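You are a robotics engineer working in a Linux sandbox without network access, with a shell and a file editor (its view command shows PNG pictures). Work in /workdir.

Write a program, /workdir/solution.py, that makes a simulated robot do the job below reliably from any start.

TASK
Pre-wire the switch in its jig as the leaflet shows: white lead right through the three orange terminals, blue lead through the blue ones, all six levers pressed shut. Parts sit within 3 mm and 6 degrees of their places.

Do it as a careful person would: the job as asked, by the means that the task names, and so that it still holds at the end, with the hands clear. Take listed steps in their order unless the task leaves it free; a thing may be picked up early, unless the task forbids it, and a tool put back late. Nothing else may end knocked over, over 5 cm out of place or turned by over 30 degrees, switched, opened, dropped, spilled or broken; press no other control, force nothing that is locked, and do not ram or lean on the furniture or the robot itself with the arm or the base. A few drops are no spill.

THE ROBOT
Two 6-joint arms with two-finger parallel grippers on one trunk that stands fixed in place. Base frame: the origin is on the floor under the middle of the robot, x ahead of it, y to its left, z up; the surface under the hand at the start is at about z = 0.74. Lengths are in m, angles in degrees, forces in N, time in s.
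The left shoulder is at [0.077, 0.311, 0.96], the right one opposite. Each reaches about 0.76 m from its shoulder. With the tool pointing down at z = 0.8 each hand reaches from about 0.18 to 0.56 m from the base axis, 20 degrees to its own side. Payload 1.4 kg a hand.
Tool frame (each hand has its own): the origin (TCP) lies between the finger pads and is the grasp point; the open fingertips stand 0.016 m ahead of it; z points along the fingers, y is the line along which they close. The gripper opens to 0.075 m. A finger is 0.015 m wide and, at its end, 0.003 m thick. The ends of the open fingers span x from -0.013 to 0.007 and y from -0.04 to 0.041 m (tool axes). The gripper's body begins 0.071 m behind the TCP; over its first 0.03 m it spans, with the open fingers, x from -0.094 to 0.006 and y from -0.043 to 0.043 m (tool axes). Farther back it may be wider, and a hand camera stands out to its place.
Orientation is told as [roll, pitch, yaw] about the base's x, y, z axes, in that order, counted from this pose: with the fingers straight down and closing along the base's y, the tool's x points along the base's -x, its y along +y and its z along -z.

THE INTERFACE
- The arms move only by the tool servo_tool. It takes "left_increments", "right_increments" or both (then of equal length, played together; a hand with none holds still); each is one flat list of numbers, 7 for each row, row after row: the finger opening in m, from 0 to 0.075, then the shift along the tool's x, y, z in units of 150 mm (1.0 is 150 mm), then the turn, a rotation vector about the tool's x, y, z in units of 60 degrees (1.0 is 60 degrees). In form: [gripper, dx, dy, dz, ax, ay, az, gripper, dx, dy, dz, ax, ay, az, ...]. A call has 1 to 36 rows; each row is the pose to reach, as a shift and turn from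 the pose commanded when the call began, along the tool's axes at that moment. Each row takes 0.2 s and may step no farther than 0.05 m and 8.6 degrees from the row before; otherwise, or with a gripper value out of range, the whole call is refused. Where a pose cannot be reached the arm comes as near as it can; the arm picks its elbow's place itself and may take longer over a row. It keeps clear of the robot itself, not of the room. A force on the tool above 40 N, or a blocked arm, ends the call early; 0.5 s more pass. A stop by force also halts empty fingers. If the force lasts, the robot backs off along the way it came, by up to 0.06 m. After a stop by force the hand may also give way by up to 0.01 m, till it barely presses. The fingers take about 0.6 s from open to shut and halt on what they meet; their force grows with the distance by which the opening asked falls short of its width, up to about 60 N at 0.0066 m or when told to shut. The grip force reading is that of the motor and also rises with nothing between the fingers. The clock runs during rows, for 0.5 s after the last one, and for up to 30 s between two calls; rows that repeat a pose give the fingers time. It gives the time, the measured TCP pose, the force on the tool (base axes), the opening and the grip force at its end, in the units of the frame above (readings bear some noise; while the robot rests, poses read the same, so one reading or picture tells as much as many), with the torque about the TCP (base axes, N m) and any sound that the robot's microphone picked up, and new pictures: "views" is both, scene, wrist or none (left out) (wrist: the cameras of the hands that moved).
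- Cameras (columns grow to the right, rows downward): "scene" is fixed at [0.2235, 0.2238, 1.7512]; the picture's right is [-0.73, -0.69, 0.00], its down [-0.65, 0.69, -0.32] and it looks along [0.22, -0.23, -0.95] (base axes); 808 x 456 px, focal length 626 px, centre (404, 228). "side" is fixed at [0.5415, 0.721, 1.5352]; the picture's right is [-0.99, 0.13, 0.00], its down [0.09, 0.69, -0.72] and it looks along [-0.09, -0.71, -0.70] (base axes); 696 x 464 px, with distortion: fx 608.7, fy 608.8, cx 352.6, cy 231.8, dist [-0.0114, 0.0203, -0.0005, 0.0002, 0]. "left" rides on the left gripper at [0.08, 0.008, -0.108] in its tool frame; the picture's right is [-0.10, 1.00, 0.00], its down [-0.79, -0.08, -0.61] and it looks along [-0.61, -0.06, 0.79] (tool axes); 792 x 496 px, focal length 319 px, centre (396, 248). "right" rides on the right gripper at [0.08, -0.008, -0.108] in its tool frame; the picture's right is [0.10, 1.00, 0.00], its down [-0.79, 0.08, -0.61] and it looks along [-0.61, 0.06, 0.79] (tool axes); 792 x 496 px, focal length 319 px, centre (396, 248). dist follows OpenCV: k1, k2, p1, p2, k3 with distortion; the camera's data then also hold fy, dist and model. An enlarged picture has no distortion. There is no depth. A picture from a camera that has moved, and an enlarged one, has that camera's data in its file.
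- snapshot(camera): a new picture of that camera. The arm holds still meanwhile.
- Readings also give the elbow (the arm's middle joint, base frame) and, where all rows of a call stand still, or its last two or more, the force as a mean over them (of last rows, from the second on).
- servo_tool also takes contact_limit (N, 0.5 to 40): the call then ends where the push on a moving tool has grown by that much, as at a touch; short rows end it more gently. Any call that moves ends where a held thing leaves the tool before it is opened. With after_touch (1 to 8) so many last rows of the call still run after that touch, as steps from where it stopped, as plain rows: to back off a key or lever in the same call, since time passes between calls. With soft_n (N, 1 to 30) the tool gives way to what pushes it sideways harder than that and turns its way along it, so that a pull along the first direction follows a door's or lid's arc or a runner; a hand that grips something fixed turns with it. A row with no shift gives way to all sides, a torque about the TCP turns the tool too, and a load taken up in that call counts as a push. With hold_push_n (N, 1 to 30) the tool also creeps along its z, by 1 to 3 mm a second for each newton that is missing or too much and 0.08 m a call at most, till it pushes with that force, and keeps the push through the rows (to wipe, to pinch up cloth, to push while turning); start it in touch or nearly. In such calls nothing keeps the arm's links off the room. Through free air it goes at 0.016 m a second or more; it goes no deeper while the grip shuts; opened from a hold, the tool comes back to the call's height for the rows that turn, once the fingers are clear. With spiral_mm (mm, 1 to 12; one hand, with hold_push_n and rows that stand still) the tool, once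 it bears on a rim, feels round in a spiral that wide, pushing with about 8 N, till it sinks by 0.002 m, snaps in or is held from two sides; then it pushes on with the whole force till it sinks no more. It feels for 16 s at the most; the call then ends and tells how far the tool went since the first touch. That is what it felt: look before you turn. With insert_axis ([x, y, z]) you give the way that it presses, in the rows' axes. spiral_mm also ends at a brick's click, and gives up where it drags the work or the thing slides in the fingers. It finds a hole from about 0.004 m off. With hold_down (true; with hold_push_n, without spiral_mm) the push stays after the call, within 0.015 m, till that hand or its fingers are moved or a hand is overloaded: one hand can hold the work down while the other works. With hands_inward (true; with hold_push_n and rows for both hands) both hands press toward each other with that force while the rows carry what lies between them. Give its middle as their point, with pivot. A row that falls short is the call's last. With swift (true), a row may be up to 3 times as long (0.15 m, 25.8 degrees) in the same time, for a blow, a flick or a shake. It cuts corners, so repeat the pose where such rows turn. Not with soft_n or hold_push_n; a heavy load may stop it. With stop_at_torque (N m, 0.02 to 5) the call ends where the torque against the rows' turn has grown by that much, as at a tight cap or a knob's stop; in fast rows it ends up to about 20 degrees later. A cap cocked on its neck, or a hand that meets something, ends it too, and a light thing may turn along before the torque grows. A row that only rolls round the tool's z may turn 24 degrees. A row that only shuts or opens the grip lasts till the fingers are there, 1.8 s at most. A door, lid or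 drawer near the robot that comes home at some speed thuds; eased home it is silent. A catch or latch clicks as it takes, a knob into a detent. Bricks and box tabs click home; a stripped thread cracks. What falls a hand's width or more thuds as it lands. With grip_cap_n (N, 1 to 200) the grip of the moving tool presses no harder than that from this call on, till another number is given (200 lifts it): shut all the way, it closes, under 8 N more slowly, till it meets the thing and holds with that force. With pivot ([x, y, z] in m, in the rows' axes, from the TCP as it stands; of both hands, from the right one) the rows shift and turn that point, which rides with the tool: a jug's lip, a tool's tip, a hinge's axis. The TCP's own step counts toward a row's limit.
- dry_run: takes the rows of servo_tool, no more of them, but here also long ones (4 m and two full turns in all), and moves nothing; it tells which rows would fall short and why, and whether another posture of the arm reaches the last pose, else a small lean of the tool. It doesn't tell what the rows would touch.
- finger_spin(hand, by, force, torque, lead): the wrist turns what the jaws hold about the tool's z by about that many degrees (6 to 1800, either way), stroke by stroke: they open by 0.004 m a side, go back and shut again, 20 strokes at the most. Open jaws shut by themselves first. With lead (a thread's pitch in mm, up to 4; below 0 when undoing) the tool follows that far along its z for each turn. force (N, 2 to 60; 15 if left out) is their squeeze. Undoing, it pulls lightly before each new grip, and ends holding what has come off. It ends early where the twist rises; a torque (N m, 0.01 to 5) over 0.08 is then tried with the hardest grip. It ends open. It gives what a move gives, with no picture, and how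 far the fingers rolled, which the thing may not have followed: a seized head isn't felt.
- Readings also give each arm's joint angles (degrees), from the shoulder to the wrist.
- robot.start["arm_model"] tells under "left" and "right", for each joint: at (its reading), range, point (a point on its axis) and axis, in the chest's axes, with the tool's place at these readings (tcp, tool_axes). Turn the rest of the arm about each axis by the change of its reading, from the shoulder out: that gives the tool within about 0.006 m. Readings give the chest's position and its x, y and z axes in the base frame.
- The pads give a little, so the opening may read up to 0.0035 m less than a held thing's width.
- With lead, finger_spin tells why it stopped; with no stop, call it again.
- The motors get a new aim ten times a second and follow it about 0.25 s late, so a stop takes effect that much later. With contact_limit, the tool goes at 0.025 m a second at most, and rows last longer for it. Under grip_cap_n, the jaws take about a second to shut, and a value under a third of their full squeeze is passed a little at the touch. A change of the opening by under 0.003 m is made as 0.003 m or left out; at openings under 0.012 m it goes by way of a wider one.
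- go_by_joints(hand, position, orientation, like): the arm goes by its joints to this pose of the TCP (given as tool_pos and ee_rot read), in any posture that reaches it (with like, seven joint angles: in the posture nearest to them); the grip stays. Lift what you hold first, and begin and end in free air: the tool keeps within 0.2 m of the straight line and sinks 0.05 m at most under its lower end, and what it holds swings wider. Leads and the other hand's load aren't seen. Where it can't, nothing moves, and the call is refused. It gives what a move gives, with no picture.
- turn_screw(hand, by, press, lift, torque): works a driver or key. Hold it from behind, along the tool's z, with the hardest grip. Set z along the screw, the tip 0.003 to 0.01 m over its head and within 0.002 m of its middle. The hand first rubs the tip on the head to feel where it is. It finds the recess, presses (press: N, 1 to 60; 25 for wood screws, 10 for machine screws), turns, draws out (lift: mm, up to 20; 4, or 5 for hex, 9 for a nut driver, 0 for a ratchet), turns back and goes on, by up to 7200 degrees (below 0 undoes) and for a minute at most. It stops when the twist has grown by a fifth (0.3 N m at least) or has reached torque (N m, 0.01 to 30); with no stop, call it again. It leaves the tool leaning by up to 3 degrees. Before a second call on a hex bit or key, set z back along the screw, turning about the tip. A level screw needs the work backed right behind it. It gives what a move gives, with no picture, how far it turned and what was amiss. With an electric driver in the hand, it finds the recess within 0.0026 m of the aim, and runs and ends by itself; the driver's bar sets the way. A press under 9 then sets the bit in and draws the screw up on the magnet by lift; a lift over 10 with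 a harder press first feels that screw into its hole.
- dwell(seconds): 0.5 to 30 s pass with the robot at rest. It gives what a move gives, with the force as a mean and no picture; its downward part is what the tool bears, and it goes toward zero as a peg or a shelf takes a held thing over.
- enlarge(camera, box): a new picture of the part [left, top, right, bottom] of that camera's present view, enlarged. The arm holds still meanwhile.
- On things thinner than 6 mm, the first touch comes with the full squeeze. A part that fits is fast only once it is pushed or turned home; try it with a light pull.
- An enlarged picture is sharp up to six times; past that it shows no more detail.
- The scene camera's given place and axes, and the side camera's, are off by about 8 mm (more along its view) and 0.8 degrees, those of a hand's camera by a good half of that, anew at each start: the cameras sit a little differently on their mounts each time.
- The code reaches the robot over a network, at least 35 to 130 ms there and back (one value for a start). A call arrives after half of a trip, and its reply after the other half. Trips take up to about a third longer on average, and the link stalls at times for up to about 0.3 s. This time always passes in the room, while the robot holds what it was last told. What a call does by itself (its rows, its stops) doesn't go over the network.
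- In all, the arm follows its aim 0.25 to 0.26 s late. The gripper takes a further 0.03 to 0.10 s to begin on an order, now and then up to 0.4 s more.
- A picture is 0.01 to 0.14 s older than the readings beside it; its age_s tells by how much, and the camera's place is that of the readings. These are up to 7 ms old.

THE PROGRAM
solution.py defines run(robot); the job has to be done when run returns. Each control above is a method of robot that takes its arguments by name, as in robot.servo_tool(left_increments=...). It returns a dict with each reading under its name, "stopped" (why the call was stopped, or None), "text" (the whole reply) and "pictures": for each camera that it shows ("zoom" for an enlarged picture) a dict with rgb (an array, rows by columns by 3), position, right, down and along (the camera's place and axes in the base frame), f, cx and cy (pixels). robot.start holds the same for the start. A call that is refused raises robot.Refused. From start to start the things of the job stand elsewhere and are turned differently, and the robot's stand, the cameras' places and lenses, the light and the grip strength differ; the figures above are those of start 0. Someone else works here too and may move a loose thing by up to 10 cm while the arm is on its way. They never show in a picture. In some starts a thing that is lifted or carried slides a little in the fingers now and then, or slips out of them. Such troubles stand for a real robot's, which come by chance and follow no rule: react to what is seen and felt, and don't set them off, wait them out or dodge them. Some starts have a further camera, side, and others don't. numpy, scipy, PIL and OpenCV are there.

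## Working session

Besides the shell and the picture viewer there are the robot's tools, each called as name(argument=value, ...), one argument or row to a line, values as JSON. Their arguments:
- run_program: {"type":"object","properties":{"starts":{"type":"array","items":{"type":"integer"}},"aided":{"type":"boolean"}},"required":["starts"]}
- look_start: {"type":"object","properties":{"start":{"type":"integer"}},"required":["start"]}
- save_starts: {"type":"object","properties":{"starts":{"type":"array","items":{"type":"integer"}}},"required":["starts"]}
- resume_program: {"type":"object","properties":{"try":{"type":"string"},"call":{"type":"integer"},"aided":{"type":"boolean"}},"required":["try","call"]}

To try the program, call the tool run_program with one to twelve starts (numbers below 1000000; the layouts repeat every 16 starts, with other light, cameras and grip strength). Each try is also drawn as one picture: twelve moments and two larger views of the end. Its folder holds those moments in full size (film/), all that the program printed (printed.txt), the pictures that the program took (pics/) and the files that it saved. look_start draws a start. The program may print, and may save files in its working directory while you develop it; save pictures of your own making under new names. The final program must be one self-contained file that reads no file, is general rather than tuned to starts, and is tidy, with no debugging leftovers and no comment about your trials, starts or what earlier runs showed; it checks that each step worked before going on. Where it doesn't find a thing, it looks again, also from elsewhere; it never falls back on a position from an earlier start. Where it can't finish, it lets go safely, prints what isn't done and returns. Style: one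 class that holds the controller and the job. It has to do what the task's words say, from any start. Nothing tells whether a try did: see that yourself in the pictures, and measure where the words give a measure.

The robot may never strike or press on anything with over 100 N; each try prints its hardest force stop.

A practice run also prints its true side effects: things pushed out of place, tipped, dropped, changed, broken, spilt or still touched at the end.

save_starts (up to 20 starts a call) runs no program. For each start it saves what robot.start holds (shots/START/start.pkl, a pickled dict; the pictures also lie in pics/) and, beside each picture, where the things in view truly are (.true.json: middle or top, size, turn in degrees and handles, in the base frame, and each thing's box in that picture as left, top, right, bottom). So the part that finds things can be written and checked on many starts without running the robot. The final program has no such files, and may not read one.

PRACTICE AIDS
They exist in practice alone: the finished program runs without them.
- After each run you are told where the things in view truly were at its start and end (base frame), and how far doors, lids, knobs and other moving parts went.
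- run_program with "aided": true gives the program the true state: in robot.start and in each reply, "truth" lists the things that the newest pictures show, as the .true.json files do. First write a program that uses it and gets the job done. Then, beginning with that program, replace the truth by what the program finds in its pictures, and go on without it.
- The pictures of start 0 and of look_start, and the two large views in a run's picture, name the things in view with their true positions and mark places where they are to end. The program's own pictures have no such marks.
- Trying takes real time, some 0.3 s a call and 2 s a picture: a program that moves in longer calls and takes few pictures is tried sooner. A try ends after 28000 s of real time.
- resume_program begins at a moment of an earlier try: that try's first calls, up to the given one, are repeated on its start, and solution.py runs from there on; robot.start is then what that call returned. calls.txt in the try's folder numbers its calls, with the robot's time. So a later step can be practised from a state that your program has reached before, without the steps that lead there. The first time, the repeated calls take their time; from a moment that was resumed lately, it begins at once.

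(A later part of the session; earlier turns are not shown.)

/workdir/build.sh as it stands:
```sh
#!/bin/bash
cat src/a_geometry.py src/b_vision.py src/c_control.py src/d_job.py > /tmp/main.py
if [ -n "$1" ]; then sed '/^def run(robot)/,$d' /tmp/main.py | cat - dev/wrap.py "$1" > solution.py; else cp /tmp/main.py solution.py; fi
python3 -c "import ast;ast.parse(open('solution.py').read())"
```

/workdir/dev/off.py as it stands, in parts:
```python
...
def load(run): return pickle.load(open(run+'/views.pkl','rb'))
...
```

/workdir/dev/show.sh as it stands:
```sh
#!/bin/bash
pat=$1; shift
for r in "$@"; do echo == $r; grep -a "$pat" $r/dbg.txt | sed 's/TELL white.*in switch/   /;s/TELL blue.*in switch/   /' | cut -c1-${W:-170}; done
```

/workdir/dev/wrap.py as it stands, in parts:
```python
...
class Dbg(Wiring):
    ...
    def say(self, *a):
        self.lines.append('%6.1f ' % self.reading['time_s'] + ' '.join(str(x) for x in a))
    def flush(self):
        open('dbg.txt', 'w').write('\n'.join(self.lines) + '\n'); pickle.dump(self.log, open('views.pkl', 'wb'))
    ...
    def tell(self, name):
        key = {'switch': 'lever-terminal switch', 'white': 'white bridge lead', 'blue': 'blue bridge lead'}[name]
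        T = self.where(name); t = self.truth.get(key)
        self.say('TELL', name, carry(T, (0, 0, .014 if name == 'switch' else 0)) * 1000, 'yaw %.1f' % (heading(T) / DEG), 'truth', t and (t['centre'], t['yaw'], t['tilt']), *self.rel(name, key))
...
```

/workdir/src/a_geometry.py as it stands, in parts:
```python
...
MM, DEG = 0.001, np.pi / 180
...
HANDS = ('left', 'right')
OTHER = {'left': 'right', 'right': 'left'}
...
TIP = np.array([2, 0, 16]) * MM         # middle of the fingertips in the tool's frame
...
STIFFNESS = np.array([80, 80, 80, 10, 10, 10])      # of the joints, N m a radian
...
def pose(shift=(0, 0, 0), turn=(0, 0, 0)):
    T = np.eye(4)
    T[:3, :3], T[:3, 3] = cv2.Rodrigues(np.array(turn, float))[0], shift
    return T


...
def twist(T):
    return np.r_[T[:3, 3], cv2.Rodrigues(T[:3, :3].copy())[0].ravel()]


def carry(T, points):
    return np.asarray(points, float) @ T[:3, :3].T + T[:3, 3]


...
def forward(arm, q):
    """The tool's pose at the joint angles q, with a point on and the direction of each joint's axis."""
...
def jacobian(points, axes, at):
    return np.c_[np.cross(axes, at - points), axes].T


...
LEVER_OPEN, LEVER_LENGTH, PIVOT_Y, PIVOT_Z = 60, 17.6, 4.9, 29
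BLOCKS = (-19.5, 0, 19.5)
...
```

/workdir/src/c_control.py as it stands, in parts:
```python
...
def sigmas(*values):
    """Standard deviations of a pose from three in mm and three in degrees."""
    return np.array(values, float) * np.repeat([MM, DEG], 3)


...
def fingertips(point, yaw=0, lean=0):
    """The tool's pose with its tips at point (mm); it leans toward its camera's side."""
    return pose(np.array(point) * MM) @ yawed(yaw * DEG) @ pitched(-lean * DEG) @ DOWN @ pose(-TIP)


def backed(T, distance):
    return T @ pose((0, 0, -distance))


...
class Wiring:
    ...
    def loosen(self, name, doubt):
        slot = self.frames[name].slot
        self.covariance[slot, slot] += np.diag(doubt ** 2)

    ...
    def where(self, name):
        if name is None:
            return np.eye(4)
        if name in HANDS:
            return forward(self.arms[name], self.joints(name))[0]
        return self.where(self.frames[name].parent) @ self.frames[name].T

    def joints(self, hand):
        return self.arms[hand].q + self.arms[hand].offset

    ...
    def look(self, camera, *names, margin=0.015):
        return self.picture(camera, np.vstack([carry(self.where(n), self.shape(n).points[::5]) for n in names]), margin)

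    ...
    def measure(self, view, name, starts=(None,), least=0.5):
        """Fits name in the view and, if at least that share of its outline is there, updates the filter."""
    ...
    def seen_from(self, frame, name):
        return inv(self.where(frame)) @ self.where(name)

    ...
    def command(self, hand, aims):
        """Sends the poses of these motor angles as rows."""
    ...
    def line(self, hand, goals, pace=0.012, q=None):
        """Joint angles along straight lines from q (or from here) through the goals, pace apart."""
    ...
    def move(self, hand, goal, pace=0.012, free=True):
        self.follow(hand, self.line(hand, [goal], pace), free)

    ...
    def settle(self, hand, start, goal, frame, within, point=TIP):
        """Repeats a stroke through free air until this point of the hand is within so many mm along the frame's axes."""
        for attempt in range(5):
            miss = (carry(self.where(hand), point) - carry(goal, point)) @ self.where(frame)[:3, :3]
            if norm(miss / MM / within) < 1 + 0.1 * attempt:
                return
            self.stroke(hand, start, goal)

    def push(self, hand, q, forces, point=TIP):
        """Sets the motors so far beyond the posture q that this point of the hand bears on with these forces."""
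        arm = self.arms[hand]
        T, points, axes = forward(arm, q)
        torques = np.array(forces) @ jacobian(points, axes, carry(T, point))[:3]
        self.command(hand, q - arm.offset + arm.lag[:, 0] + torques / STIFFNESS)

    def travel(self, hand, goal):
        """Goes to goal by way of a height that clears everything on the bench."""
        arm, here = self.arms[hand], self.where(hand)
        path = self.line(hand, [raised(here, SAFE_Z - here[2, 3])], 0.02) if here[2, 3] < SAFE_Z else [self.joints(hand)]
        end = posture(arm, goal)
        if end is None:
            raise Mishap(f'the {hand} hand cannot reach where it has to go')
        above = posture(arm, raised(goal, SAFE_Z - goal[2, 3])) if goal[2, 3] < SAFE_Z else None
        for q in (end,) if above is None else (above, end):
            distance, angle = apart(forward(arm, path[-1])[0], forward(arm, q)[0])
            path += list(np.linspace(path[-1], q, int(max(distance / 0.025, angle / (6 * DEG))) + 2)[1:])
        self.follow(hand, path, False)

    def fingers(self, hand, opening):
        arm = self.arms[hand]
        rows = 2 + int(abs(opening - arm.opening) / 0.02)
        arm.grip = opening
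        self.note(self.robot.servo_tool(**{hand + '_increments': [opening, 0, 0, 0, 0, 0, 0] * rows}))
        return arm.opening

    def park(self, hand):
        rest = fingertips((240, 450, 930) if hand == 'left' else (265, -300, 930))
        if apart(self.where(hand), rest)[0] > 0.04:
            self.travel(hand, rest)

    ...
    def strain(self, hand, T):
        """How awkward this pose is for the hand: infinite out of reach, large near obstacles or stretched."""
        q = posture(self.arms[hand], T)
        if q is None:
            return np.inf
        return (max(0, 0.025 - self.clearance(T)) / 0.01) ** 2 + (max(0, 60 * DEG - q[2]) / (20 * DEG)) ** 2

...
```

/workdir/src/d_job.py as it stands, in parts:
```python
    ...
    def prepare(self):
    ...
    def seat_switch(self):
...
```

View /workdir/start0/pics/000_scene.png

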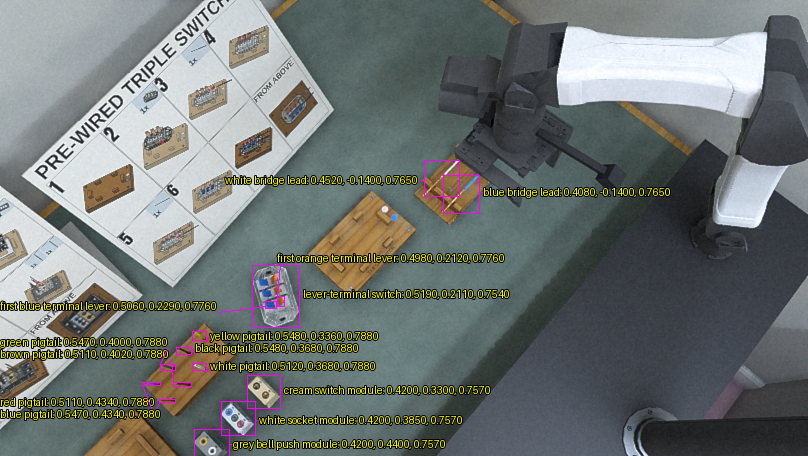

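```bash
cd /workdir && python3 - <<'E'
import json,glob
d=json.load(open(glob.glob('shots/0/pics/*scene.true.json')[0]))
for t in (d if isinstance(d,list) else d.get('things',d)):
    if 'lever' in t['name'] or 'lead' in t['name'] or 'jig' in t['name']: print(t)
E
W=260 dev/show.sh " F \| AT \|REPLY\|presser" runs/022_start3 runs/023_start5; cat runs/023_start5/printed.txt | tail -30
```

```text
{'name': 'lever-terminal switch', 'centre': [0.519, 0.211, 0.754], 'size': [0.1, 0.058, 0.028], 'yaw': 152.0, 'tilt': 0, 'foot_top_z': [0.74, 0.767], 'box': [252, 265, 299, 327]}
{'name': 'white bridge lead', 'centre': [0.452, -0.14, 0.765], 'size': [0.116, 0.004, 0.004], 'yaw': -90.0, 'tilt': 0, 'foot_top_z': [0.763, 0.766], 'box': [424, 160, 459, 196]}
{'name': 'blue bridge lead', 'centre': [0.408, -0.14, 0.765], 'size': [0.116, 0.004, 0.004], 'yaw': -90.0, 'tilt': 0, 'foot_top_z': [0.763, 0.766], 'box': [443, 175, 479, 213]}
{'name': 'first blue terminal lever', 'centre': [0.506, 0.229, 0.776], 'moves': 'turns', 'axis': [0.88, -0.47, 0.0], 'pivot': [0.504, 0.225, 0.769], 'now': 60.0, 'shut_open': [0.0, 60.0], 'box': [265, 301, 276, 308]}
{'name': 'first orange terminal lever', 'centre': [0.498, 0.212, 0.776], 'moves': 'turns', 'axis': [-0.88, 0.47, 0.0], 'pivot': [0.5, 0.216, 0.769], 'now': 60.0, 'shut_open': [0.0, 60.0], 'box': [277, 296, 284, 306]}
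== runs/022_start3
   4.9   follow left 18 to [242. 450. 946.] err [-1.3  0.9  1.9] dq [-0.08 -0.42 -0.01  0.16  0.42  0.12] F [-0.5, -0.3, 0.6] w 75.0 
   8.4   follow right 5 to [ 267. -300.  946.] err [-0.   0.4  1.1] dq [ 0.21 -0.41  0.06 -0.05  0.2   0.31] F [1.1, -0.3, 0.2] w 75.0 
  18.9   follow left 21 to [471.15  33.09 885.43] err [-6.75 -2.09 -1.63] dq [ 0.46 -0.15  0.66  0.49 -0.51  0.05] F [-0.1, -0.2, 0.2] w 75.0 
  24.6   follow left 21 to [241.98 449.99 946.  ] err [1.16 1.61 0.89] dq [ 0.05 -0.29  0.02 -0.46  0.37  0.14] F [-0.2, 0.3, -0.5] w 75.0 
  29.1   follow right 16 to [450.65 -25.67 871.22] err [-1.75 -0.43 -2.22] dq [ 0.02  0.1   0.28  0.02 -0.09  0.32] F [-1.3, -0.2, -1.1] w 75.0 
  33.5   follow right 15 to [ 267. -300.  946.] err [-0.31 -0.53  1.49] dq [ 0.07 -0.43 -0.01  0.11  0.22 -0.18] F [0.5, 0.1, -0.8] w 75.0 
  40.0   follow left 17 to [498.82 189.19 858.95] err [ 0.29 -2.43  8.9 ] dq [ 0.21 -0.94 -0.37  0.49 -0.13  0.32] F [0.2, 0.0, 0.6] w 75.0 
  42.5   follow left 5 to [498.26 189.92 808.95] err [-2.05  0.54 -0.37] dq [-0.02 -0.29  0.67 -0.11 -0.11 -0.07] F [-3.0, 0.7, -0.4] w 75.0 
  45.4   follow left 7 to [497.43 188.38 768.99] err [ 1.89 -0.13  0.4 ] dq [-0.08  0.35 -0.82  0.35 -0.09 -0.07] F [0.8, -1.1, 0.9] w 75.0 
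  49.6   follow left 4 to [499.44 188.55 809.4 ] err [-2.51  1.1  -5.9 ] dq [-0.04  0.39  0.71 -0.46 -0.01  0.07] F [-2.5, 1.0, -1.3] w 56.3 
  55.3   follow left 21 to [357.98  -3.87 814.36] err [-1.83  1.88 -4.32] dq [-0.03  0.49  0.18 -0.   -0.15  0.36] F [0.0, 0.5, -1.2] w 56.3 
  56.9   follow left 2 to [357.98  -3.87 814.37] err [ 0.64 -1.15  0.75] dq [-0.01 -0.09 -0.05 -0.19 -0.12  0.  ] F [-0.7, -0.1, -0.9] w 56.3 
  59.5   follow left 6 to [358.19  -4.02 787.27] err [-1.04  1.   -2.8 ] dq [-0.07  0.25  0.21 -0.15 -0.25 -0.11] F [-1.3, 0.4, -0.6] w 56.3 
  61.6   follow left 3 to [367.67   3.87 810.35] err [ 0.51 -0.82  0.59] dq [-0.08 -0.01 -0.18  0.03 -0.25 -0.08] F [0.8, 0.9, -1.0] w 56.3 
  63.8   follow left 5 to [358.11  -4.12 787.35] err [-0.13 -0.91 -0.17] dq [ 0.06 -0.05  0.11 -0.23 -0.09 -0.19] F [-0.9, 1.1, -0.7] w 56.3 
  66.0   follow left 5 to [358.11  -4.12 766.34] err [-0.52  0.58  2.65] dq [-0.05 -0.3  -0.15  0.67 -0.14 -0.2 ] F [-0.5, 0.8, 0.6] w 56.3 
  69.6   follow left 6 to [357.94  -3.83 839.1 ] err [ 1.17 -0.29  2.83] dq [-0.12 -0.27 -0.23  0.19 -0.06 -0.02] F [1.8, -0.4, 0.6] w 75.0 
  76.1   follow left 25 to [241.99 449.99 946.  ] err [-0.8   1.08  2.66] dq [-0.14 -0.35 -0.27  0.36  0.2  -0.24] F [-0.7, 0.2, 0.6] w 75.0 
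  82.0   follow right 18 to [323.7   36.42 845.58] err [-4.39  0.11 -2.58] dq [ 0.24  0.35 -0.04  0.38 -0.68 -0.32] F [-0.3, -1.0, 0.7] w 75.0 
  84.4   follow right 5 to [338.5   17.06 802.23] err [-1.36 -1.25 -1.18] dq [-0.01  0.05  0.21  0.1  -0.15  0.08] F [-0.3, -1.9, -0.2] w 75.0 
  87.2   follow right 7 to [352.15   3.65 767.39] err [ 0.19 -0.13 -0.94] dq [-0.15  0.12 -0.03 -0.11 -0.29 -0.11] F [0.7, 0.9, 0.0] w 75.0 
  91.1   follow right 4 to [352.75   3.43 806.95] err [-0.83 -1.91 -4.17] dq [-0.08  0.55  0.1  -0.05 -0.01 -0.04] F [-0.4, -0.2, -0.8] w 41.4 
  98.0   follow right 27 to [524.88   0.13 830.27] err [-0.72 -2.25 -0.65] dq [-0.08 -0.43  0.91 -0.33  0.33  0.19] F [-1.7, -0.8, -0.3] w 41.4 
  99.7   follow right 1 to [524.86   0.12 830.27] err [-0.05 -1.99  1.86] dq [-0.08 -0.24 -0.03  0.48  0.31 -0.27] F [-2.2, -0.5, -1.0] w 41.4 
 102.4   follow right 6 to [524.62  -0.08 803.44] err [-0.81 -0.42  0.23] dq [ 0.03  0.31 -0.74  0.88  0.09  0.01] F [0.5, 0.6, -0.2] w 41.4 
 104.9   follow right 5 to [524.11   0.07 782.24] err [-0.3  -0.14  3.48] dq [ 0.01 -0.16 -0.54  0.87  0.02 -0.03] F [-0.3, -1.0, 2.2] w 41.4 
 109.0   follow right 6 to [524.06 -35.38 846.38] err [-0.14 -1.64 -3.94] dq [-0.02  0.43 -0.03  0.09  0.37 -0.31] F [2.3, 0.5, -0.1] w 75.0 
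 114.6   follow right 11 to [ 502.   -216.07  867.02] err [-0.82  1.54 -1.01] dq [-0.05 -0.22  0.49 -0.49 -0.7   0.44] F [0.1, -0.5, -0.3] w 23.5 
 117.1   follow right 5 to [ 501.77 -217.68  816.89] err [0.17 0.01 0.22] dq [-0.03 -0.4   0.65 -0.65 -0.07 -0.17] F [-0.3, 0.2, -0.7] w 23.5 
 120.1   follow right 7 to [ 501.47 -217.65  776.89] err [-1.13 -0.42  1.01] dq [-0.02 -0.31  0.34 -0.    0.    0.15] F [-0.6, -0.6, -0.3] w 23.5 
 123.5   follow right 4 to [ 501.45 -217.96  818.1 ] err [2.43 0.54 4.63] dq [-0.02 -0.4  -0.42  0.18 -0.    0.08] F [0.5, -0.2, -1.1] w 2.5 
 126.9   follow right 10 to [533.97 -58.14 842.06] err [-2.78  2.49 -3.23] dq [ 0.38  0.25  0.21 -0.05 -0.01  0.21] F [-1.9, -1.1, -1.0] w 2.5 
 130.7   follow right 11 to [ 534.46 -142.12  796.52] err [-1.1   1.19 -0.34] dq [ 0.07 -0.01  0.03  0.04 -0.28  0.45] F [1.0, -0.5, -0.3] w 2.5 
 135.5   follow left 18 to [297.74  50.9  937.29] err [-1.74  1.17  2.97] dq [-0.05 -0.86  0.17  0.38 -0.44 -0.47] F [0.7, 0.1, -0.4] w 75.0 
 137.4   follow right 1 to [ 533.67 -142.32  791.95] err [-0.55  0.92 -0.66] dq [ 0.04  0.06 -0.01  0.03 -0.26 -0.03] F [-1.4, -0.2, 0.0] w 2.5 
 139.9   follow right 6 to [ 534.23 -117.25  792.55] err [-2.25 -1.02 -2.06] dq [ 0.03 -0.06  0.6  -0.18  0.09  0.18] F [-0.2, 0.1, -1.3] w 2.5 
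 142.3   follow right 3 to [ 533.58 -142.47  792.07] err [1.02 1.34 0.57] dq [-0.03  0.15 -0.49  0.2  -0.36  0.11] F [1.7, 0.8, 0.3] w 2.5 
 144.7   follow right 6 to [ 534.12 -117.38  792.64] err [-0.7   0.19 -1.21] dq [-0.01  0.1   0.05  0.01 -0.2  -0.02] F [-0.8, -0.2, -0.4] w 2.5 
 147.2   follow right 4 to [ 533.98 -100.46  792.64] err [ 0.17  0.27 -0.48] dq [-0.03  0.09 -0.09  0.01 -0.16 -0.16] F [0.1, -0.2, 0.0] w 2.5 
 149.7   follow right 4 to [534.08 -81.36 792.69] err [1.13 0.3  0.62] dq [ 0.03  0.27 -0.62  0.32  0.19 -0.02] F [1.4, 0.7, 0.2] w 2.5 
 152.2   follow right 4 to [533.8  -65.92 792.77] err [0.4  0.67 0.85] dq [ 0.04  0.07 -0.33  0.19 -0.01 -0.01] F [0.3, 0.1, 0.3] w 2.5 
 154.3   follow right 2 to [533.52 -55.81 792.86] err [ 0.64 -0.35  0.67] dq [ 0.05 -0.06  0.06 -0.12  0.39  0.07] F [-0.9, -0.3, 0.6] w 2.5 
 156.6   follow right 3 to [533.39 -45.85 792.85] err [-0.78 -8.58  2.25] dq [-0.58 -0.16 -0.14  1.42  0.5   0.02] F [-2.2, -2.3, -0.3] w 2.5 
 158.5   follow right 1 to [533.23 -55.66 794.98] err [ 0.6  -0.89  0.51] dq [-0.07 -0.01 -0.07  0.05  0.14  0.  ] F [2.4, 1.4, 3.8] w 2.5 
 162.0   follow right 4 to [527.01 -56.25 834.97] err [-0.27  0.26 -1.48] dq [ 0.04 -0.33  0.99 -0.8  -0.02 -0.06] F [-0.4, 0.7, 0.1] w 13.7 
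 162.0 presser right [-0.39  0.28 -0.88]
 167.4   follow left 17 to [241.99 449.99 946.  ] err [-0.38  0.21 -0.46] dq [-0.13  0.26 -0.13  0.17 -0.07 -0.03] F [0.4, -0.1, -0.9] w 75.0 
 174.2   follow right 21 to [535.06 -19.35 848.04] err [-0.03 -0.29  0.32] dq [ 0.15 -0.06 -0.11  0.2   0.54 -0.29] F [-1.6, -0.2, -0.3] w -2.0 
 175.6   follow right 1 to [535.12 -19.37 843.04] err [0.11 1.12 2.5 ] dq [ 0.06 -0.06 -0.4   0.34 -0.19 -0.12] F [-1.7, 0.3, -0.5] w -2.0 
 177.4   follow right 1 to [523.84 -14.83 840.2 ] err [ 0.89  1.83 -1.84] dq [ 0.23  0.54 -0.63  0.07  0.31 -0.06] F [1.5, 0.2, 0.3] w -2.0 
 179.6   follow right 5 to [536.18 -19.03 822.01] err [3.75 1.76 2.3 ] dq [-0.05  0.36 -1.01  0.01 -0.22  0.02] F [0.2, 0.7, -0.1] w -2.0 
 181.2   follow right 2 to [523.84 -14.83 840.2 ] err [0.38 0.36 0.67] dq [ 0.12  0.02 -0.26  0.2   0.34  0.02] F [0.4, 0.4, -0.4] w -2.0 
 183.4   follow right 5 to [536.18 -19.03 822.01] err [1.44 0.65 3.41] dq [-0.01 -0.51  0.35 -0.56 -0.06 -0.1 ] F [-0.5, -1.0, -0.2] w -2.0 
 185.1   follow right 2 to [523.84 -14.83 840.2 ] err [-1.03 -0.24  0.67] dq [ 0.05 -0.38  0.54 -0.22  0.1   0.01] F [-1.1, -0.1, 0.4] w -2.0 
 187.3   follow right 5 to [536.18 -19.03 822.01] err [2.44 1.75 3.01] dq [ 0.06  0.02 -0.59 -0.    0.05  0.19] F [-0.2, -0.4, 0.2] w -2.0 
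 188.9   follow right 2 to [523.84 -14.83 840.2 ] err [-0.42 -0.04  1.27] dq [ 0.07 -0.23  0.08  0.1   0.16 -0.19] F [-0.1, 0.0, 0.2] w -2.0 
 191.1   follow right 5 to [536.18 -19.03 822.01] err [-2.31 -1.31 -1.78] dq [-0.   -0.08  0.41  0.2   0.08 -0.04] F [-0.1, 0.3, -0.4] w -2.0 
 192.9   follow right 3 to [523.84 -14.83 840.2 ] err [-0.85 -1.57 -2.67] dq [-0.05  0.36 -0.25  0.52  0.22 -0.02] F [1.8, -0.1, 0.3] w -2.0 
 195.2   follow right 5 to [536.18 -19.03 822.01] err [ 0.02 -0.5  -1.7 ] dq [-0.03  0.44 -0.55  0.48 -0.   -0.29] F [1.9, 0.3, -0.2] w -2.0 
 195.2 AT [19.95 13.86 47.04]
 196.7 F 1 tip [20.27 13.33 45.05] read [1.1, 0.4, 0.3] dq [ 0.    0.55  0.45 -0.78 -0.15  0.21] tau [-0.06 -0.29 -0.4  -0.24 -0.03  0.  ] [60.0, 60.0, 60.0] [0.526, 0.001, 0.772] 0
 198.1 F 2.5 tip [20.1  13.53 43.97] read [1.0, -1.6, 5.6] dq [ 0.06  1.28  0.34 -0.05  0.39  0.14] tau [-1.08 -2.92 -1.75 -0.38  0.01  0.06] [59.1, 60.0, 60.0] [0.526, 0.001, 0.772] 0
 199.4 F 4 tip [19.83 13.38 43.58] read [-0.8, -1.6, 5.6] dq [0.13 1.8  0.85 0.06 0.94 0.04] tau [-0.54 -2.72 -1.3  -0.05 -0.18  0.03] [58.5, 60.0, 60.0] [0.526, 0.001, 0.772] 0
 200.7 F 6 tip [20.16 13.26 42.58] read [-0.3, -1.4, 7.0] dq [ 0.09  2.93  0.88  0.47  1.18 -0.1 ] tau [-0.59 -3.52 -1.88 -0.25 -0.23  0.06] [58.5, 60.0, 60.0] [0.526, 0.001, 0.772] 0
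 202.1 F 9 tip [20.59 13.12 41.48] read [-2.1, -1.3, 8.8] dq [ 0.08  4.35  1.26  0.93  1.66 -0.28] tau [-0.04 -4.2  -1.92  0.03 -0.5   0.08] [58.4, 60.0, 60.0] [0.526, 0.001, 0.772] 0
 203.4 F 12 tip [19.91 12.89 40.15] read [-3.9, -2.4, 13.4] dq [ 0.23  5.65  1.83  1.37  2.99 -0.52] tau [-0.07 -6.31 -2.71  0.19 -0.82  0.12] [56.7, 60.0, 60.0] [0.526, 0.001, 0.772] 0
 204.8 REPLY ['heard: click', 'stopped in row 3 (right hand): the force on the tool passed its limit at 54 N (the readings are from after the stop); the commanded pose is now the measured one']
== runs/023_start5
   4.9   follow left 18 to [242. 450. 946.] err [-0.6  1.9  1.9] dq [-0.38 -0.09 -0.36  0.26  0.11 -0.08] F [0.1, -0.1, 0.9] w 75.0 
   9.0   follow right 8 to [ 267. -300.  946.] err [-0.4 -0.7  0.5] dq [-0.15 -0.29  0.12 -0.03  0.1   0.15] F [0.6, 0.1, 0.4] w 75.0 
  19.4   follow left 21 to [424.22  16.35 884.1 ] err [-1.72 -4.95 -0.3 ] dq [ 0.36  0.35 -0.54  0.07 -0.68  0.06] F [0.5, -1.1, -0.3] w 75.0 
  25.1   follow left 21 to [241.98 449.99 946.  ] err [-0.43 -0.54  0.2 ] dq [ 0.03 -0.08  0.05  0.1  -0.01  0.06] F [-0.3, 0.2, 0.3] w 75.0 
  29.2   follow right 14 to [427.12 -36.34 881.77] err [-4.82  2.04 -1.17] dq [ 0.41 -0.24  0.68 -0.04 -0.32  0.45] F [-0.9, -0.5, -0.4] w 75.0 
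  33.5   follow right 14 to [ 267. -300.  946.] err [-1.74 -0.68  0.49] dq [-0.14 -0.36  0.21  0.19 -0.   -0.28] F [-0.9, 0.2, 1.2] w 75.0 
  39.6   follow left 16 to [427.11 175.79 858.91] err [-3.23 -1.57 -2.03] dq [ 0.18 -0.05  0.53 -0.2  -0.42  0.63] F [0.2, 0.0, -0.3] w 75.0 
  42.1   follow left 5 to [426.73 176.86 808.84] err [-1.9  -0.1  -1.48] dq [-0.01  0.14  0.13  0.16 -0.34 -0.22] F [-1.0, 0.9, 0.1] w 75.0 
  44.9   follow left 7 to [425.78 175.56 768.89] err [-1.1  -0.04 -0.04] dq [-0.07 -0.1   0.15  0.05 -0.31  0.09] F [-0.1, -0.9, -0.2] w 75.0 
  48.8   follow left 4 to [424.78 175.62 808.95] err [-1.95  1.7  -2.41] dq [-0.17  0.13  0.43 -0.16 -0.11 -0.08] F [0.4, -0.1, -0.7] w 41.4 
  53.5   follow left 16 to [319.74  -1.11 814.53] err [-1.06  0.16 -1.24] dq [-0.02  0.2   0.01  0.07 -0.34 -0.21] F [-0.7, 1.4, -1.0] w 41.4 
  54.9   follow left 1 to [319.74  -1.11 814.54] err [ 0.45 -1.74 -1.44] dq [ 0.01  0.25 -0.13 -0.35 -0.33 -0.19] F [0.6, -0.2, -0.5] w 41.4 
  57.6   follow left 6 to [318.99  -1.07 787.89] err [ 0.53 -0.82 -0.86] dq [ 0.03  0.02  0.14 -0.44 -0.   -0.05] F [-0.7, 0.3, -1.2] w 41.4 
  59.5   follow left 2 to [322.88   2.29 809.98] err [ 2.07 -0.34 -0.31] dq [-0.09  0.33 -0.53  0.15  0.17 -0.24] F [0.6, -0.5, -0.8] w 41.4 
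  61.9   follow left 6 to [318.89  -1.29 787.82] err [ 0.57 -0.28  0.19] dq [-0.15  0.1  -0.23  0.13 -0.32 -0.2 ] F [0.3, 0.3, 0.5] w 41.4 
  64.2   follow left 5 to [318.88  -1.27 766.82] err [-0.18  0.54  2.6 ] dq [-0.03 -0.32 -0.06  0.48  0.08  0.22] F [0.2, 0.4, 1.4] w 41.4 
  68.0   follow left 6 to [318.67   0.04 839.52] err [ 0.35 -0.03  0.13] dq [-0.04  0.14 -0.26  0.22 -0.    0.06] F [0.9, -0.6, 0.4] w 75.0 
  73.7   follow left 21 to [241.99 449.99 946.  ] err [-0.67 -0.78  2.78] dq [ 0.23 -0.84  0.18  0.07  0.31  0.29] F [-1.1, -0.4, 0.0] w 75.0 
  79.2   follow right 16 to [299.62  18.44 855.63] err [-1.03 -1.13 -1.79] dq [-0.24  0.03  0.38 -0.31 -0.57 -0.8 ] F [0.0, -0.4, 0.8] w 75.0 
  81.5   follow right 4 to [308.09  10.8  807.78] err [ 0.27  0.12 -1.32] dq [-0.03  0.52 -0.55  0.41 -0.03 -0.1 ] F [-0.3, 0.1, 0.0] w 75.0 
  84.3   follow right 7 to [315.01   3.94 769.23] err [-0.36 -1.36  0.39] dq [-0.12 -0.35  0.52 -0.26 -0.1   0.03] F [0.5, -0.4, -0.3] w 75.0 
  88.4   follow right 4 to [314.66   3.09 809.82] err [-1.97 -2.49 -3.61] dq [ 0.02  0.26  0.5  -0.16  0.04  0.07] F [-0.7, -0.6, -0.2] w 41.4 
  95.7   follow right 29 to [476.59  -7.09 832.3 ] err [-2.72 -1.64 -2.01] dq [ 0.18 -0.36  1.12 -0.39  0.51  0.51] F [-2.1, -1.1, -1.2] w 41.4 
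  97.1   follow right 1 to [476.6   -7.09 832.3 ] err [0.84 1.7  4.52] dq [ 0.09 -0.01 -1.    0.68 -0.01  0.23] F [0.0, 1.1, -0.4] w 41.4 
 100.1   follow right 7 to [476.6   -7.08 805.46] err [-0.34  0.3   0.84] dq [ 0.12 -0.14  0.07  0.01  0.21  0.08] F [-0.6, -1.0, -1.0] w 41.4 
 102.6   follow right 5 to [476.59  -7.07 784.41] err [-0.22 -0.03  3.05] dq [ 0.08 -0.18 -0.37  0.66  0.19 -0.13] F [1.7, 2.2, 4.2] w 41.4 
 106.5   follow right 6 to [476.7  -25.49 854.75] err [-1.92 -1.17 -4.14] dq [0.05 0.33 0.3  0.04 0.1  0.08] F [1.0, 0.7, -0.8] w 75.0 
 106.5 presser right [-0.4   0.14 -0.9 ]
 114.1   follow right 20 to [486.2  -32.1  847.95] err [-0.81 -1.03 -1.7 ] dq [ 0.08 -0.13  0.5  -0.31  0.34 -0.56] F [-0.3, -0.4, -0.5] w -2.0 
 115.9   follow right 1 to [485.31 -23.96 850.33] err [-0.65  0.65 -1.69] dq [ 0.11  0.1   0.21 -0.29 -0.02 -0.2 ] F [0.9, -0.6, -0.4] w -2.0 
 118.3   follow right 6 to [489.07 -30.99 823.84] err [-0.62 -1.45 -1.51] dq [-0.1  -0.17  0.66 -0.46  0.06 -0.08] F [-0.5, -0.8, 0.0] w -2.0 
 118.3 AT [22.   13.02 49.29]
 120.2   follow right 2 to [490.11 -30.71 815.76] err [-0.29 -0.52  3.28] dq [-0.05 -0.51  0.18  0.21  0.    0.11] F [-2.7, -0.5, 0.0] w -2.0 
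 121.7 F 15 2 tip [21.14 15.08 46.26] read [0.1, 0.3, 0.5] [59.6, 60.0, 60.0] [0.475, 0.001, 0.772] 0
 123.3 F 15 3.5 tip [21.61 15.31 45.44] read [-0.7, -0.2, 0.4] [59.5, 60.0, 60.0] [0.475, 0.0, 0.772] 0
 124.8 F 15 5 tip [22.83 15.89 44.94] read [-0.3, -0.1, 2.8] [59.3, 60.0, 60.0] [0.475, 0.0, 0.772] 0
 126.4 F 15 6.5 tip [23.01 17.49 44.49] read [-0.4, 0.5, 3.9] [58.5, 60.0, 60.0] [0.475, 0.0, 0.772] 1
 128.0 F 15 8 tip [23.56 20.38 44.09] read [-0.1, 0.6, 4.9] [57.4, 60.0, 60.0] [0.476, 0.0, 0.773] 5
 129.5 F 15 10 tip [24.29 24.45 42.95] read [-0.6, 0.9, 5.1] [57.1, 60.0, 60.0] [0.477, 0.0, 0.775] 11
 131.1 REPLY ['heard: click']
 131.1 F 15 12 tip [40.15 20.35 16.25] read [0.2, 0.2, 0.6] [0.0, 60.0, 60.0] [0.476, 0.001, 0.772] 0
 132.7   follow right 1 to [496.02 -49.55 789.49] err [0.31 0.3  1.08] dq [ 0.   -0.12 -0.01 -0.   -0.04 -0.  ] F [1.5, -0.4, 0.6] w -2.0 
 135.1   follow right 6 to [488.15 -30.92 847.77] err [-1.22  0.11 -0.27] dq [ 0.11  0.05 -0.09  0.35  0.13  0.06] F [0.6, 0.5, 0.8] w -2.0 
 137.1   follow right 2 to [485.89  -3.93 850.51] err [-2.66  1.02 -0.24] dq [ 0.26 -0.18  0.34  0.05  0.03 -0.08] F [-1.5, -0.6, -1.3] w -2.0 
 139.5   follow right 6 to [490.   -11.05 823.88] err [0.3  0.07 2.41] dq [ 0.08 -0.38  0.09  0.06  0.34  0.21] F [-2.8, -0.9, -0.2] w -2.0 
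 139.5 AT [-1.76 12.63 53.75]
 141.6   follow right 3 to [491.24 -11.2  815.94] err [-1.38  1.28  2.99] dq [ 0.02 -0.53  0.5  -0.23 -0.58  0.1 ] F [0.9, -1.2, 0.6] w -2.0 
 143.0 F 25 2 tip [-0.84 13.18 45.95] read [-0.3, -0.6, 0.9] [0.0, 59.5, 60.0] [0.475, 0.001, 0.772] 0
 144.6 F 25 3.5 tip [ 0.03 14.11 45.23] read [-0.2, 0.0, 1.7] [0.0, 59.5, 60.0] [0.476, 0.001, 0.772] 1
 146.2 F 25 5 tip [ 0.81 19.54 44.86] read [-0.1, -0.4, 3.2] [0.0, 58.8, 60.0] [0.477, 0.001, 0.774] 9
 147.7 F 25 6.5 tip [ 1.06 21.49 44.49] read [-1.1, -0.4, 2.3] [0.0, 59.1, 60.0] [0.477, 0.0, 0.775] 11
 149.3 F 25 8 tip [ 1.39 21.58 43.99] read [-2.2, 0.2, 2.6] [0.0, 59.1, 60.0] [0.477, 0.0, 0.775] 12
 150.9 F 25 10 tip [ 2.25 34.97 42.78] read [-0.5, 0.3, 3.4] [0.0, 58.5, 60.0] [0.483, -0.001, 0.783] 33
 152.4 F 25 12 tip [ 8.21 40.04 36.87] read [0.0, 1.4, 3.3] [0.0, 59.5, 60.0] [0.487, -0.002, 0.787] 53
 154.0   follow right 1 to [515.62 -18.59 809.9 ] err [0.03 1.8  2.37] dq [ 0.07 -0.12 -0.22  0.12 -0.32  0.11] F [0.7, 0.7, 0.7] w -2.0 
 156.1   follow right 4 to [489.25 -11.41 847.94] err [-0.02  0.68 -0.58] dq [ 0.02  0.15 -0.09 -0.04 -0.11  0.23] F [0.1, 0.6, -0.5] w -2.0 
 158.0   follow right 2 to [484.59  14.66 850.83] err [-3.15  1.08 -1.41] dq [ 0.19  0.08  0.18  0.19 -0.34 -0.12] F [-0.3, 0.6, -0.2] w -2.0 
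 160.7   follow right 6 to [489.02   7.55 824.09] err [0.29 0.64 0.8 ] dq [ 0.09 -0.08 -0.06 -0.04  0.14 -0.  ] F [-0.3, 0.0, -0.5] w -2.0 
 160.7 AT [-20.02  13.61  52.01]
 162.7   follow right 3 to [490.     7.51 816.13] err [-0.89  0.19  2.88] dq [-0.07 -0.09 -0.41  0.76 -0.44  0.07] F [-0.5, -0.6, 1.2] w -2.0 
 164.2 F 35 2 tip [-18.84  14.03  45.39] read [-1.4, 0.3, 0.8] [-0.0, 59.7, 59.5] [0.475, 0.0, 0.772] 1
 165.7 F 35 3.5 tip [-17.05  17.49  45.19] read [-3.3, -0.9, 1.1] [-0.0, 59.8, 59.1] [0.476, 0.0, 0.773] 3
 167.3 F 35 5 tip [-15.43  24.86  44.94] read [-1.1, -0.8, 0.3] [-0.0, 59.8, 59.0] [0.477, -0.001, 0.775] 11
 168.9 F 35 6.5 tip [-15.07  29.02  44.81] read [0.0, 0.6, 3.0] [-0.0, 59.8, 58.6] [0.478, 0.0, 0.777] 17
 170.4 F 35 8 tip [-13.03  38.36  44.37] read [-0.5, 0.0, 2.6] [-0.0, 59.9, 59.1] [0.482, -0.001, 0.782] 30
 172.0 F 35 10 tip [-4.15 43.59 33.79] read [-1.2, -0.8, 0.2] [-0.0, 59.9, 59.7] [0.474, 0.0, 0.772] 0
 173.6 F 35 12 tip [ 1.15 47.47 28.43] read [-1.1, -0.6, 1.2] [-0.0, 59.9, 59.7] [0.474, 0.0, 0.772] 0
 175.1   follow right 1 to [521.67 -11.7  801.85] err [-0.9   0.69  1.23] dq [ 0.08 -0.03 -0.25  0.45 -0.11  0.02] F [-2.4, -0.1, -0.1] w -2.0 
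 177.3   follow right 5 to [487.96   7.34 848.12] err [ 0.07 -0.72  0.96] dq [-0.11 -0.05 -0.12  0.27 -0.1   0.04] F [-1.0, -1.5, -1.1] w -2.0 
 177.3 presser right [-0.21  0.14 -0.97]
 181.1   follow right 7 to [466.09 -28.55 848.94] err [-1.39  1.95  0.13] dq [ 0.1   0.17 -0.26  0.27 -0.49  0.21] F [-0.8, 1.1, 0.2] w -2.0 
 182.8   follow right 1 to [472.21 -31.31 855.92] err [-3.24 -1.3   0.42] dq [ 0.04 -0.47  0.72  0.19 -0.03  0.07] F [-1.3, -1.2, -0.6] w -2.0 
 185.2   follow right 6 to [463.19 -27.84 824.96] err [0.88 0.22 0.74] dq [-0.01  0.12 -0.4   0.24  0.04 -0.09] F [-0.5, -1.0, 0.2] w -2.0 
 185.2 AT [ 19.35 -11.87  51.86]
 187.4   follow right 3 to [462.09 -27.78 816.93] err [ 0.12 -0.68  2.48] dq [-0.11 -0.18 -0.25  0.53 -0.05  0.2 ] F [1.7, -0.4, 1.2] w -2.0 
 188.8 F 20 2 tip [ 20.08 -14.45  45.3 ] read [2.0, 0.9, 2.0] [59.6, 60.0, 60.0] [0.474, 0.0, 0.772] 0
 190.4 F 20 3.5 tip [ 20.08 -15.49  44.92] read [2.3, 0.3, 2.3] [59.6, 60.0, 60.0] [0.474, 0.0, 0.772] 0
 192.0 F 20 5 tip [ 19.69 -16.31  44.34] read [1.2, 1.0, 4.7] [59.4, 60.0, 60.0] [0.474, 0.0, 0.772] 1
 193.5 F 20 6.5 tip [ 21.18 -23.81  43.8 ] read [0.8, 0.0, 4.3] [59.0, 60.0, 60.0] [0.473, -0.001, 0.775] 12
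 195.1 F 20 8 tip [ 20.92 -24.72  43.32] read [2.1, 0.6, 6.4] [58.6, 60.0, 60.0] [0.473, -0.001, 0.775] 12
 196.7 F 20 10 tip [ 21.79 -28.82  42.88] read [0.3, 0.3, 6.0] [58.1, 60.0, 60.0] [0.472, -0.001, 0.777] 18
 198.2 F 20 12 tip [ 38.95 -61.13  15.42] read [0.2, 0.6, -0.1] [59.7, 60.0, 60.0] [0.475, 0.0, 0.772] 0
 199.8   follow right 1 to [417.85 -45.81 789.23] err [-0.18  0.5   0.79] dq [ 0.03 -0.1  -0.    0.04 -0.08  0.04] F [-1.3, -0.3, 0.5] w -2.0 
 202.6   follow right 7 to [464.04 -27.91 848.93] err [-1.85 -0.65  0.17] dq [ 0.1  -0.47  0.77 -0.26  0.19  0.08] F [-0.7, -0.6, -0.3] w -2.0 
 204.6   follow right 2 to [472.61 -11.48 857.55] err [-2.27 -0.13 -0.98] dq [ 0.07 -0.12  0.44  0.02 -0.14  0.09] F [-0.7, -1.5, 0.2] w -2.0 
 207.1   follow right 6 to [463.28  -8.2  825.  ] err [ 0.16  0.63 -0.14] dq [ 0.07  0.05 -0.06 -0.07  0.07  0.08] F [-0.5, -0.9, 0.5] w -2.0 
 207.1 AT [  0.45 -12.19  50.81]
 209.2   follow right 3 to [462.17  -8.08 817.02] err [-0.33 -0.3   2.32] dq [-0.04 -0.29  0.01  0.27 -0.09 -0.01] F [-0.8, -0.8, 2.4] w -2.0 
 210.6 F 25 2 tip [  0.12 -14.86  45.14] read [0.8, 0.0, 0.9] [59.8, 59.5, 60.0] [0.475, 0.0, 0.772] 0
 212.2 F 25 3.5 tip [  0.6  -18.52  45.07] read [0.8, -0.3, 1.1] [59.8, 59.2, 60.0] [0.474, 0.0, 0.773] 4
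 213.7 F 25 5 tip [  2.02 -23.19  44.34] read [1.4, 1.3, 2.1] [59.8, 59.3, 60.0] [0.473, -0.001, 0.774] 9
 215.3 F 25 6.5 tip [  2.5  -25.67  43.86] read [1.5, 0.1, 4.0] [59.9, 59.0, 60.0] [0.473, -0.001, 0.775] 12
 216.9 F 25 8 tip [  2.85 -27.13  43.19] read [0.7, -0.2, 5.7] [59.9, 58.5, 60.0] [0.473, -0.001, 0.775] 12
 218.4 REPLY ['heard: click']
 218.4 F 25 10 tip [ 18.93 -60.6   18.55] read [-0.9, -0.8, 1.3] [59.9, 0.0, 60.0] [0.475, -0.001, 0.772] 0
 220.0   follow right 1 to [418.21 -25.27 792.42] err [0.01 0.4  0.7 ] dq [ 0.04 -0.01 -0.15  0.16  0.    0.04] F [-0.5, -0.5, -0.2] w -2.0 
 222.6   follow right 7 to [464.1   -8.25 849.03] err [ 0.3  -0.86 -1.56] dq [-0.1   0.19 -0.01 -0.01  0.03  0.03] F [-0.5, 0.4, -0.3] w -2.0 
 224.5   follow right 2 to [469.24   5.01 839.9 ] err [-2.16 -0.16 -2.96] dq [ 0.05  0.14  0.42 -0.1  -0.16  0.16] F [-1.5, -1.0, 0.4] w -2.0 
 227.0   follow right 6 to [463.21  10.45 825.12] err [-0.86 -0.62 -1.4 ] dq [-0.05  0.05  0.23 -0.05 -0.14 -0.  ] F [-0.5, 0.4, 0.7] w -2.0 
 227.0 AT [-18.19 -13.44  49.58]
 228.8   follow right 2 to [462.08  10.51 817.15] err [0.76 1.42 2.31] dq [ 0.1   0.17 -0.86  0.64  0.13  0.29] F [-0.5, 0.2, 1.4] w -2.0 
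 230.3 F 30 2 tip [-21.49 -14.35  45.03] read [0.8, -0.1, 0.7] [59.9, 0.0, 59.5] [0.475, -0.001, 0.772] 0
 231.9 F 30 3.5 tip [-17.56 -24.08  44.41] read [-1.4, -1.0, 0.6] [59.9, 0.0, 59.6] [0.474, -0.001, 0.772] 0
 233.5 F 30 5 tip [-14.42 -29.42  41.44] read [0.9, -0.2, 0.7] [59.9, 0.0, 59.6] [0.474, -0.001, 0.772] 0
 235.0 F 30 6.5 tip [-12.35 -36.96  35.85] read [-0.5, 0.1, 0.6] [59.9, 0.0, 59.6] [0.474, -0.001, 0.772] 0
 236.6 F 30 8 tip [ -6.55 -46.34  27.87] read [0.1, 0.0, 0.9] [59.9, 0.0, 59.6] [0.474, -0.001, 0.772] 0
 238.2 F 30 10 tip [ -1.62 -57.37  22.54] read [0.6, 0.0, 0.2] [59.9, 0.0, 59.6] [0.474, -0.001, 0.772] 0
 239.8 F 30 12 tip [  2.62 -69.    16.24] read [-0.6, -1.4, 0.0] [59.9, 0.0, 59.6] [0.474, -0.001, 0.772] 0
 241.3   follow right 1 to [410.36  -9.53 790.16] err [ 0.59 -0.59  0.79] dq [-0.09 -0.15  0.08 -0.01  0.06  0.01] F [-1.2, -1.4, 0.5] w -2.0 
 244.0   follow right 7 to [464.01  10.36 849.15] err [ 0.5  -0.8   1.18] dq [-0.04 -0.43  0.5  -0.35  0.21  0.01] F [-1.3, -0.7, -1.2] w -2.0 
```

View /workdir/runs/023_start5/film.png

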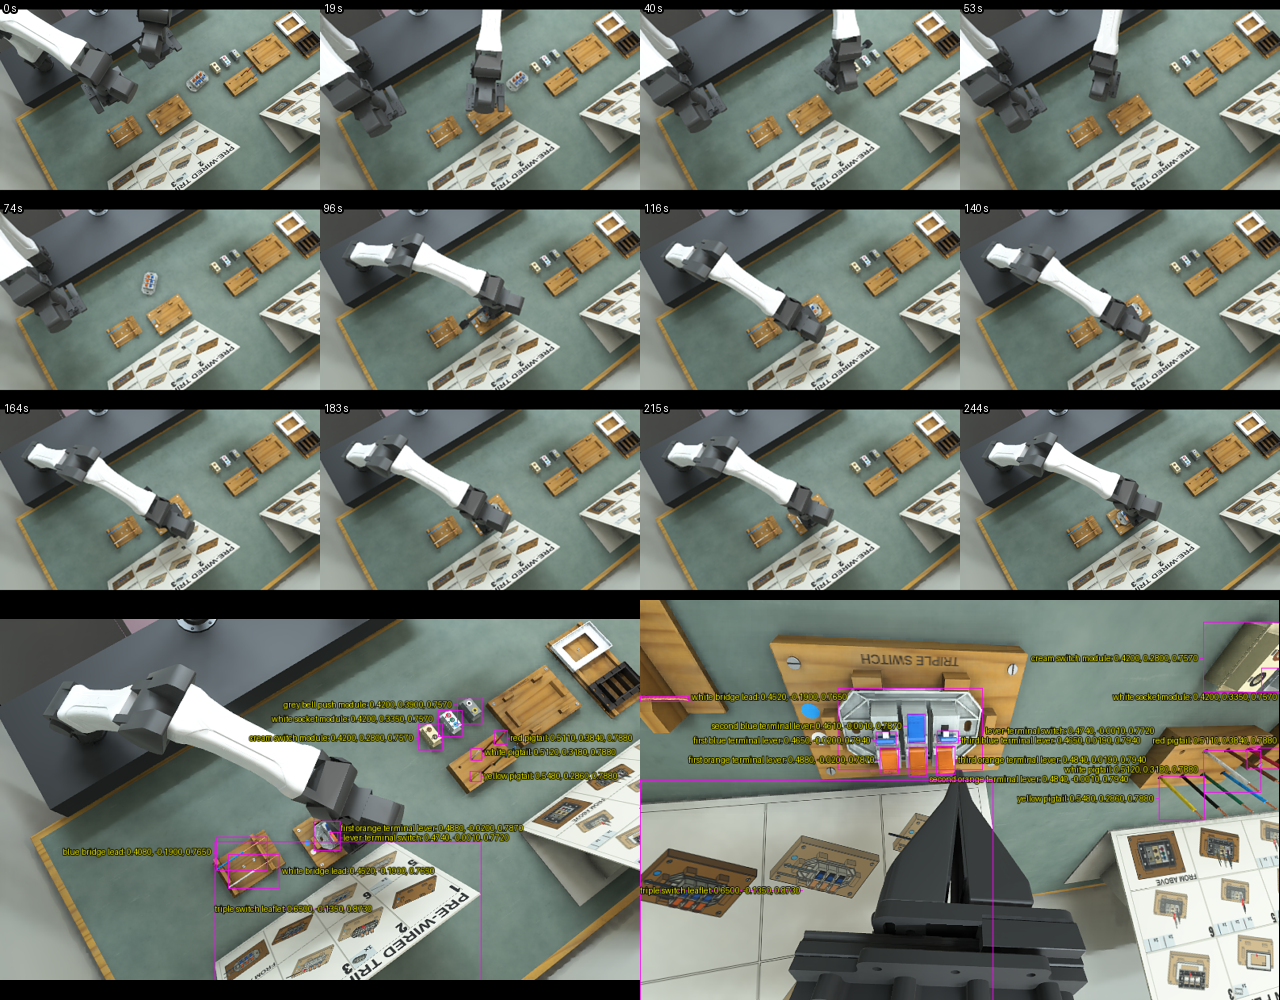

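```bash
cd /workdir && python3 - <<'E'
import re
p='src/c_control.py'; s=open(p).read()
old=s[s.index("    def push(self"):s.index("    def travel(self")]
new='''    def push(self, hand, path, forces, point=TIP):
        """Leads the joints along the path with the motors so far beyond it that this point bears on with these forces."""
        arm, aims, last = self.arms[hand], [], path[0]
        for q, force in zip(path, forces):
            T, points, axes = forward(arm, q)
            give = force @ jacobian(points, axes, carry(T, point))[:3] / STIFFNESS
            ways = np.clip((q - last) / (0.05 * DEG) + np.clip(give / (0.5 * DEG), -1, 1), -1, 1)
            aims.append(q - arm.offset + arm.lag[:, 0] + ways * arm.lag[:, 1] + give)
            last = q
        self.command(hand, aims)

'''
open(p,'w').write(s.replace(old,new))
E
cat > dev/x9.py <<'E'
def run(robot):
    w = Dbg(robot)
    def state(tag, hand, side):
        w.look(hand, 'switch'); s = w.truth['lever-terminal switch']; r = w.reading
        T = w.seen_from('switch', hand)
        w.say('ST', tag, 'tip', carry(T, TIP) * 1000, 'lean %.1f' % (np.arctan2(T[1, 2], -T[2, 2]) / DEG), 'F', np.array(r[hand + '_contact_force']) @ w.where('switch')[:3, :3], 'w %.1f' % (w.arms[hand].opening * 1000), [k['now'] for n, k in sorted(w.truth.items()) if ('orange t' if side > 0 else 'blue t') in n], s['centre'], s['tilt'])
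    try:
        w.prepare(); w.seat_switch(); w.tell('switch'); w.say('in jig', twist(w.frames['switch'].T) * U)
        for side, turns in ((1, (9, 15, 21)), (-1, (9, 15, 21))):
          opts = []
          for hand, lean in product(HANDS, (0, 8, 16, 24, 32)):
            poses = [w.where('switch') @ fingertips((x, 10 * side, z), 90, lean + a) for x in BLOCKS[::2] for z, a in ((60, 10 + 10 * side), (36, 10 - 10 * side))]
            opts.append(((lean / 16) ** 2 + max(w.strain(hand, T) for T in poses), hand, lean + 10 + 10 * side))
          cost, hand, lean = min(opts); arm = w.arms[hand]; w.say('presser', hand, lean, cost); w.park(OTHER[hand]); w.fingers(hand, 0.015)
          for k, x in enumerate(BLOCKS[::-1] if hand == 'right' else BLOCKS):
            def at(back): return w.where('switch') @ backed(fingertips((x, 9.5 * side + 1.5 * (side > 0), 37), 90, lean), back * MM)
            if k == 0: w.travel(hand, at(40))
            view = w.look(hand, 'jig'); w.measure(view, 'jig'); w.loosen('switch', sigmas(1, 1, .2, .2, .2, 1)); w.measure(view, 'switch')
            w.settle(hand, at(35), at(13), 'switch', (1, 2, 3))
            view = w.look(hand, 'jig'); w.measure(view, 'jig'); w.measure(view, 'switch')
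            w.settle(hand, at(35), at(13), 'switch', (1, 2, 3))
            w.move(hand, at(0), .004, False); state('down', hand, side)
            w.fingers(hand, 0); state('grip', hand, side)
            S = w.where('switch'); T0 = w.where(hand); q = w.joints(hand)
            P = S @ pose(np.array([x, PIVOT_Y * side, PIVOT_Z]) * MM)
            f = 9 * S[:3, :3] @ [0, -side * np.sin(15 * DEG), -np.cos(15 * DEG)]
            w.push(hand, [q] * 5, np.outer([.25, .5, .75, 1, 1], f)); state('load', hand, side)
            for a in range(3, turns[k] + 1, 3):
                path = [q] + w.line(hand, [P @ pose(turn=(-side * b * DEG, 0, 0)) @ inv(P) @ T0 for b in (a - 2, a - 1, a)], q=q); q = path[-1]
                w.push(hand, path[1:], [f] * 9); state('turn %d' % a, hand, side)
            q = w.joints(hand); w.push(hand, [q] * 4, np.outer([.75, .5, .25, 0], f)); state('unload', hand, side)
            w.fingers(hand, 0.015); state('open', hand, side)
            w.move(hand, backed(w.where(hand), .03), free=False); state('off', hand, side)
            now = w.truth['%s %s terminal lever' % (['first', 'second', 'third'][BLOCKS[::-1].index(x)], 'orange' if side > 0 else 'blue')]['now']
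            w.levers[side, x] = round(now)
    except Mishap as e: w.say('MISHAP', e)
    finally: w.flush()
E
./build.sh dev/x9.py
```

```text
(no output)
```

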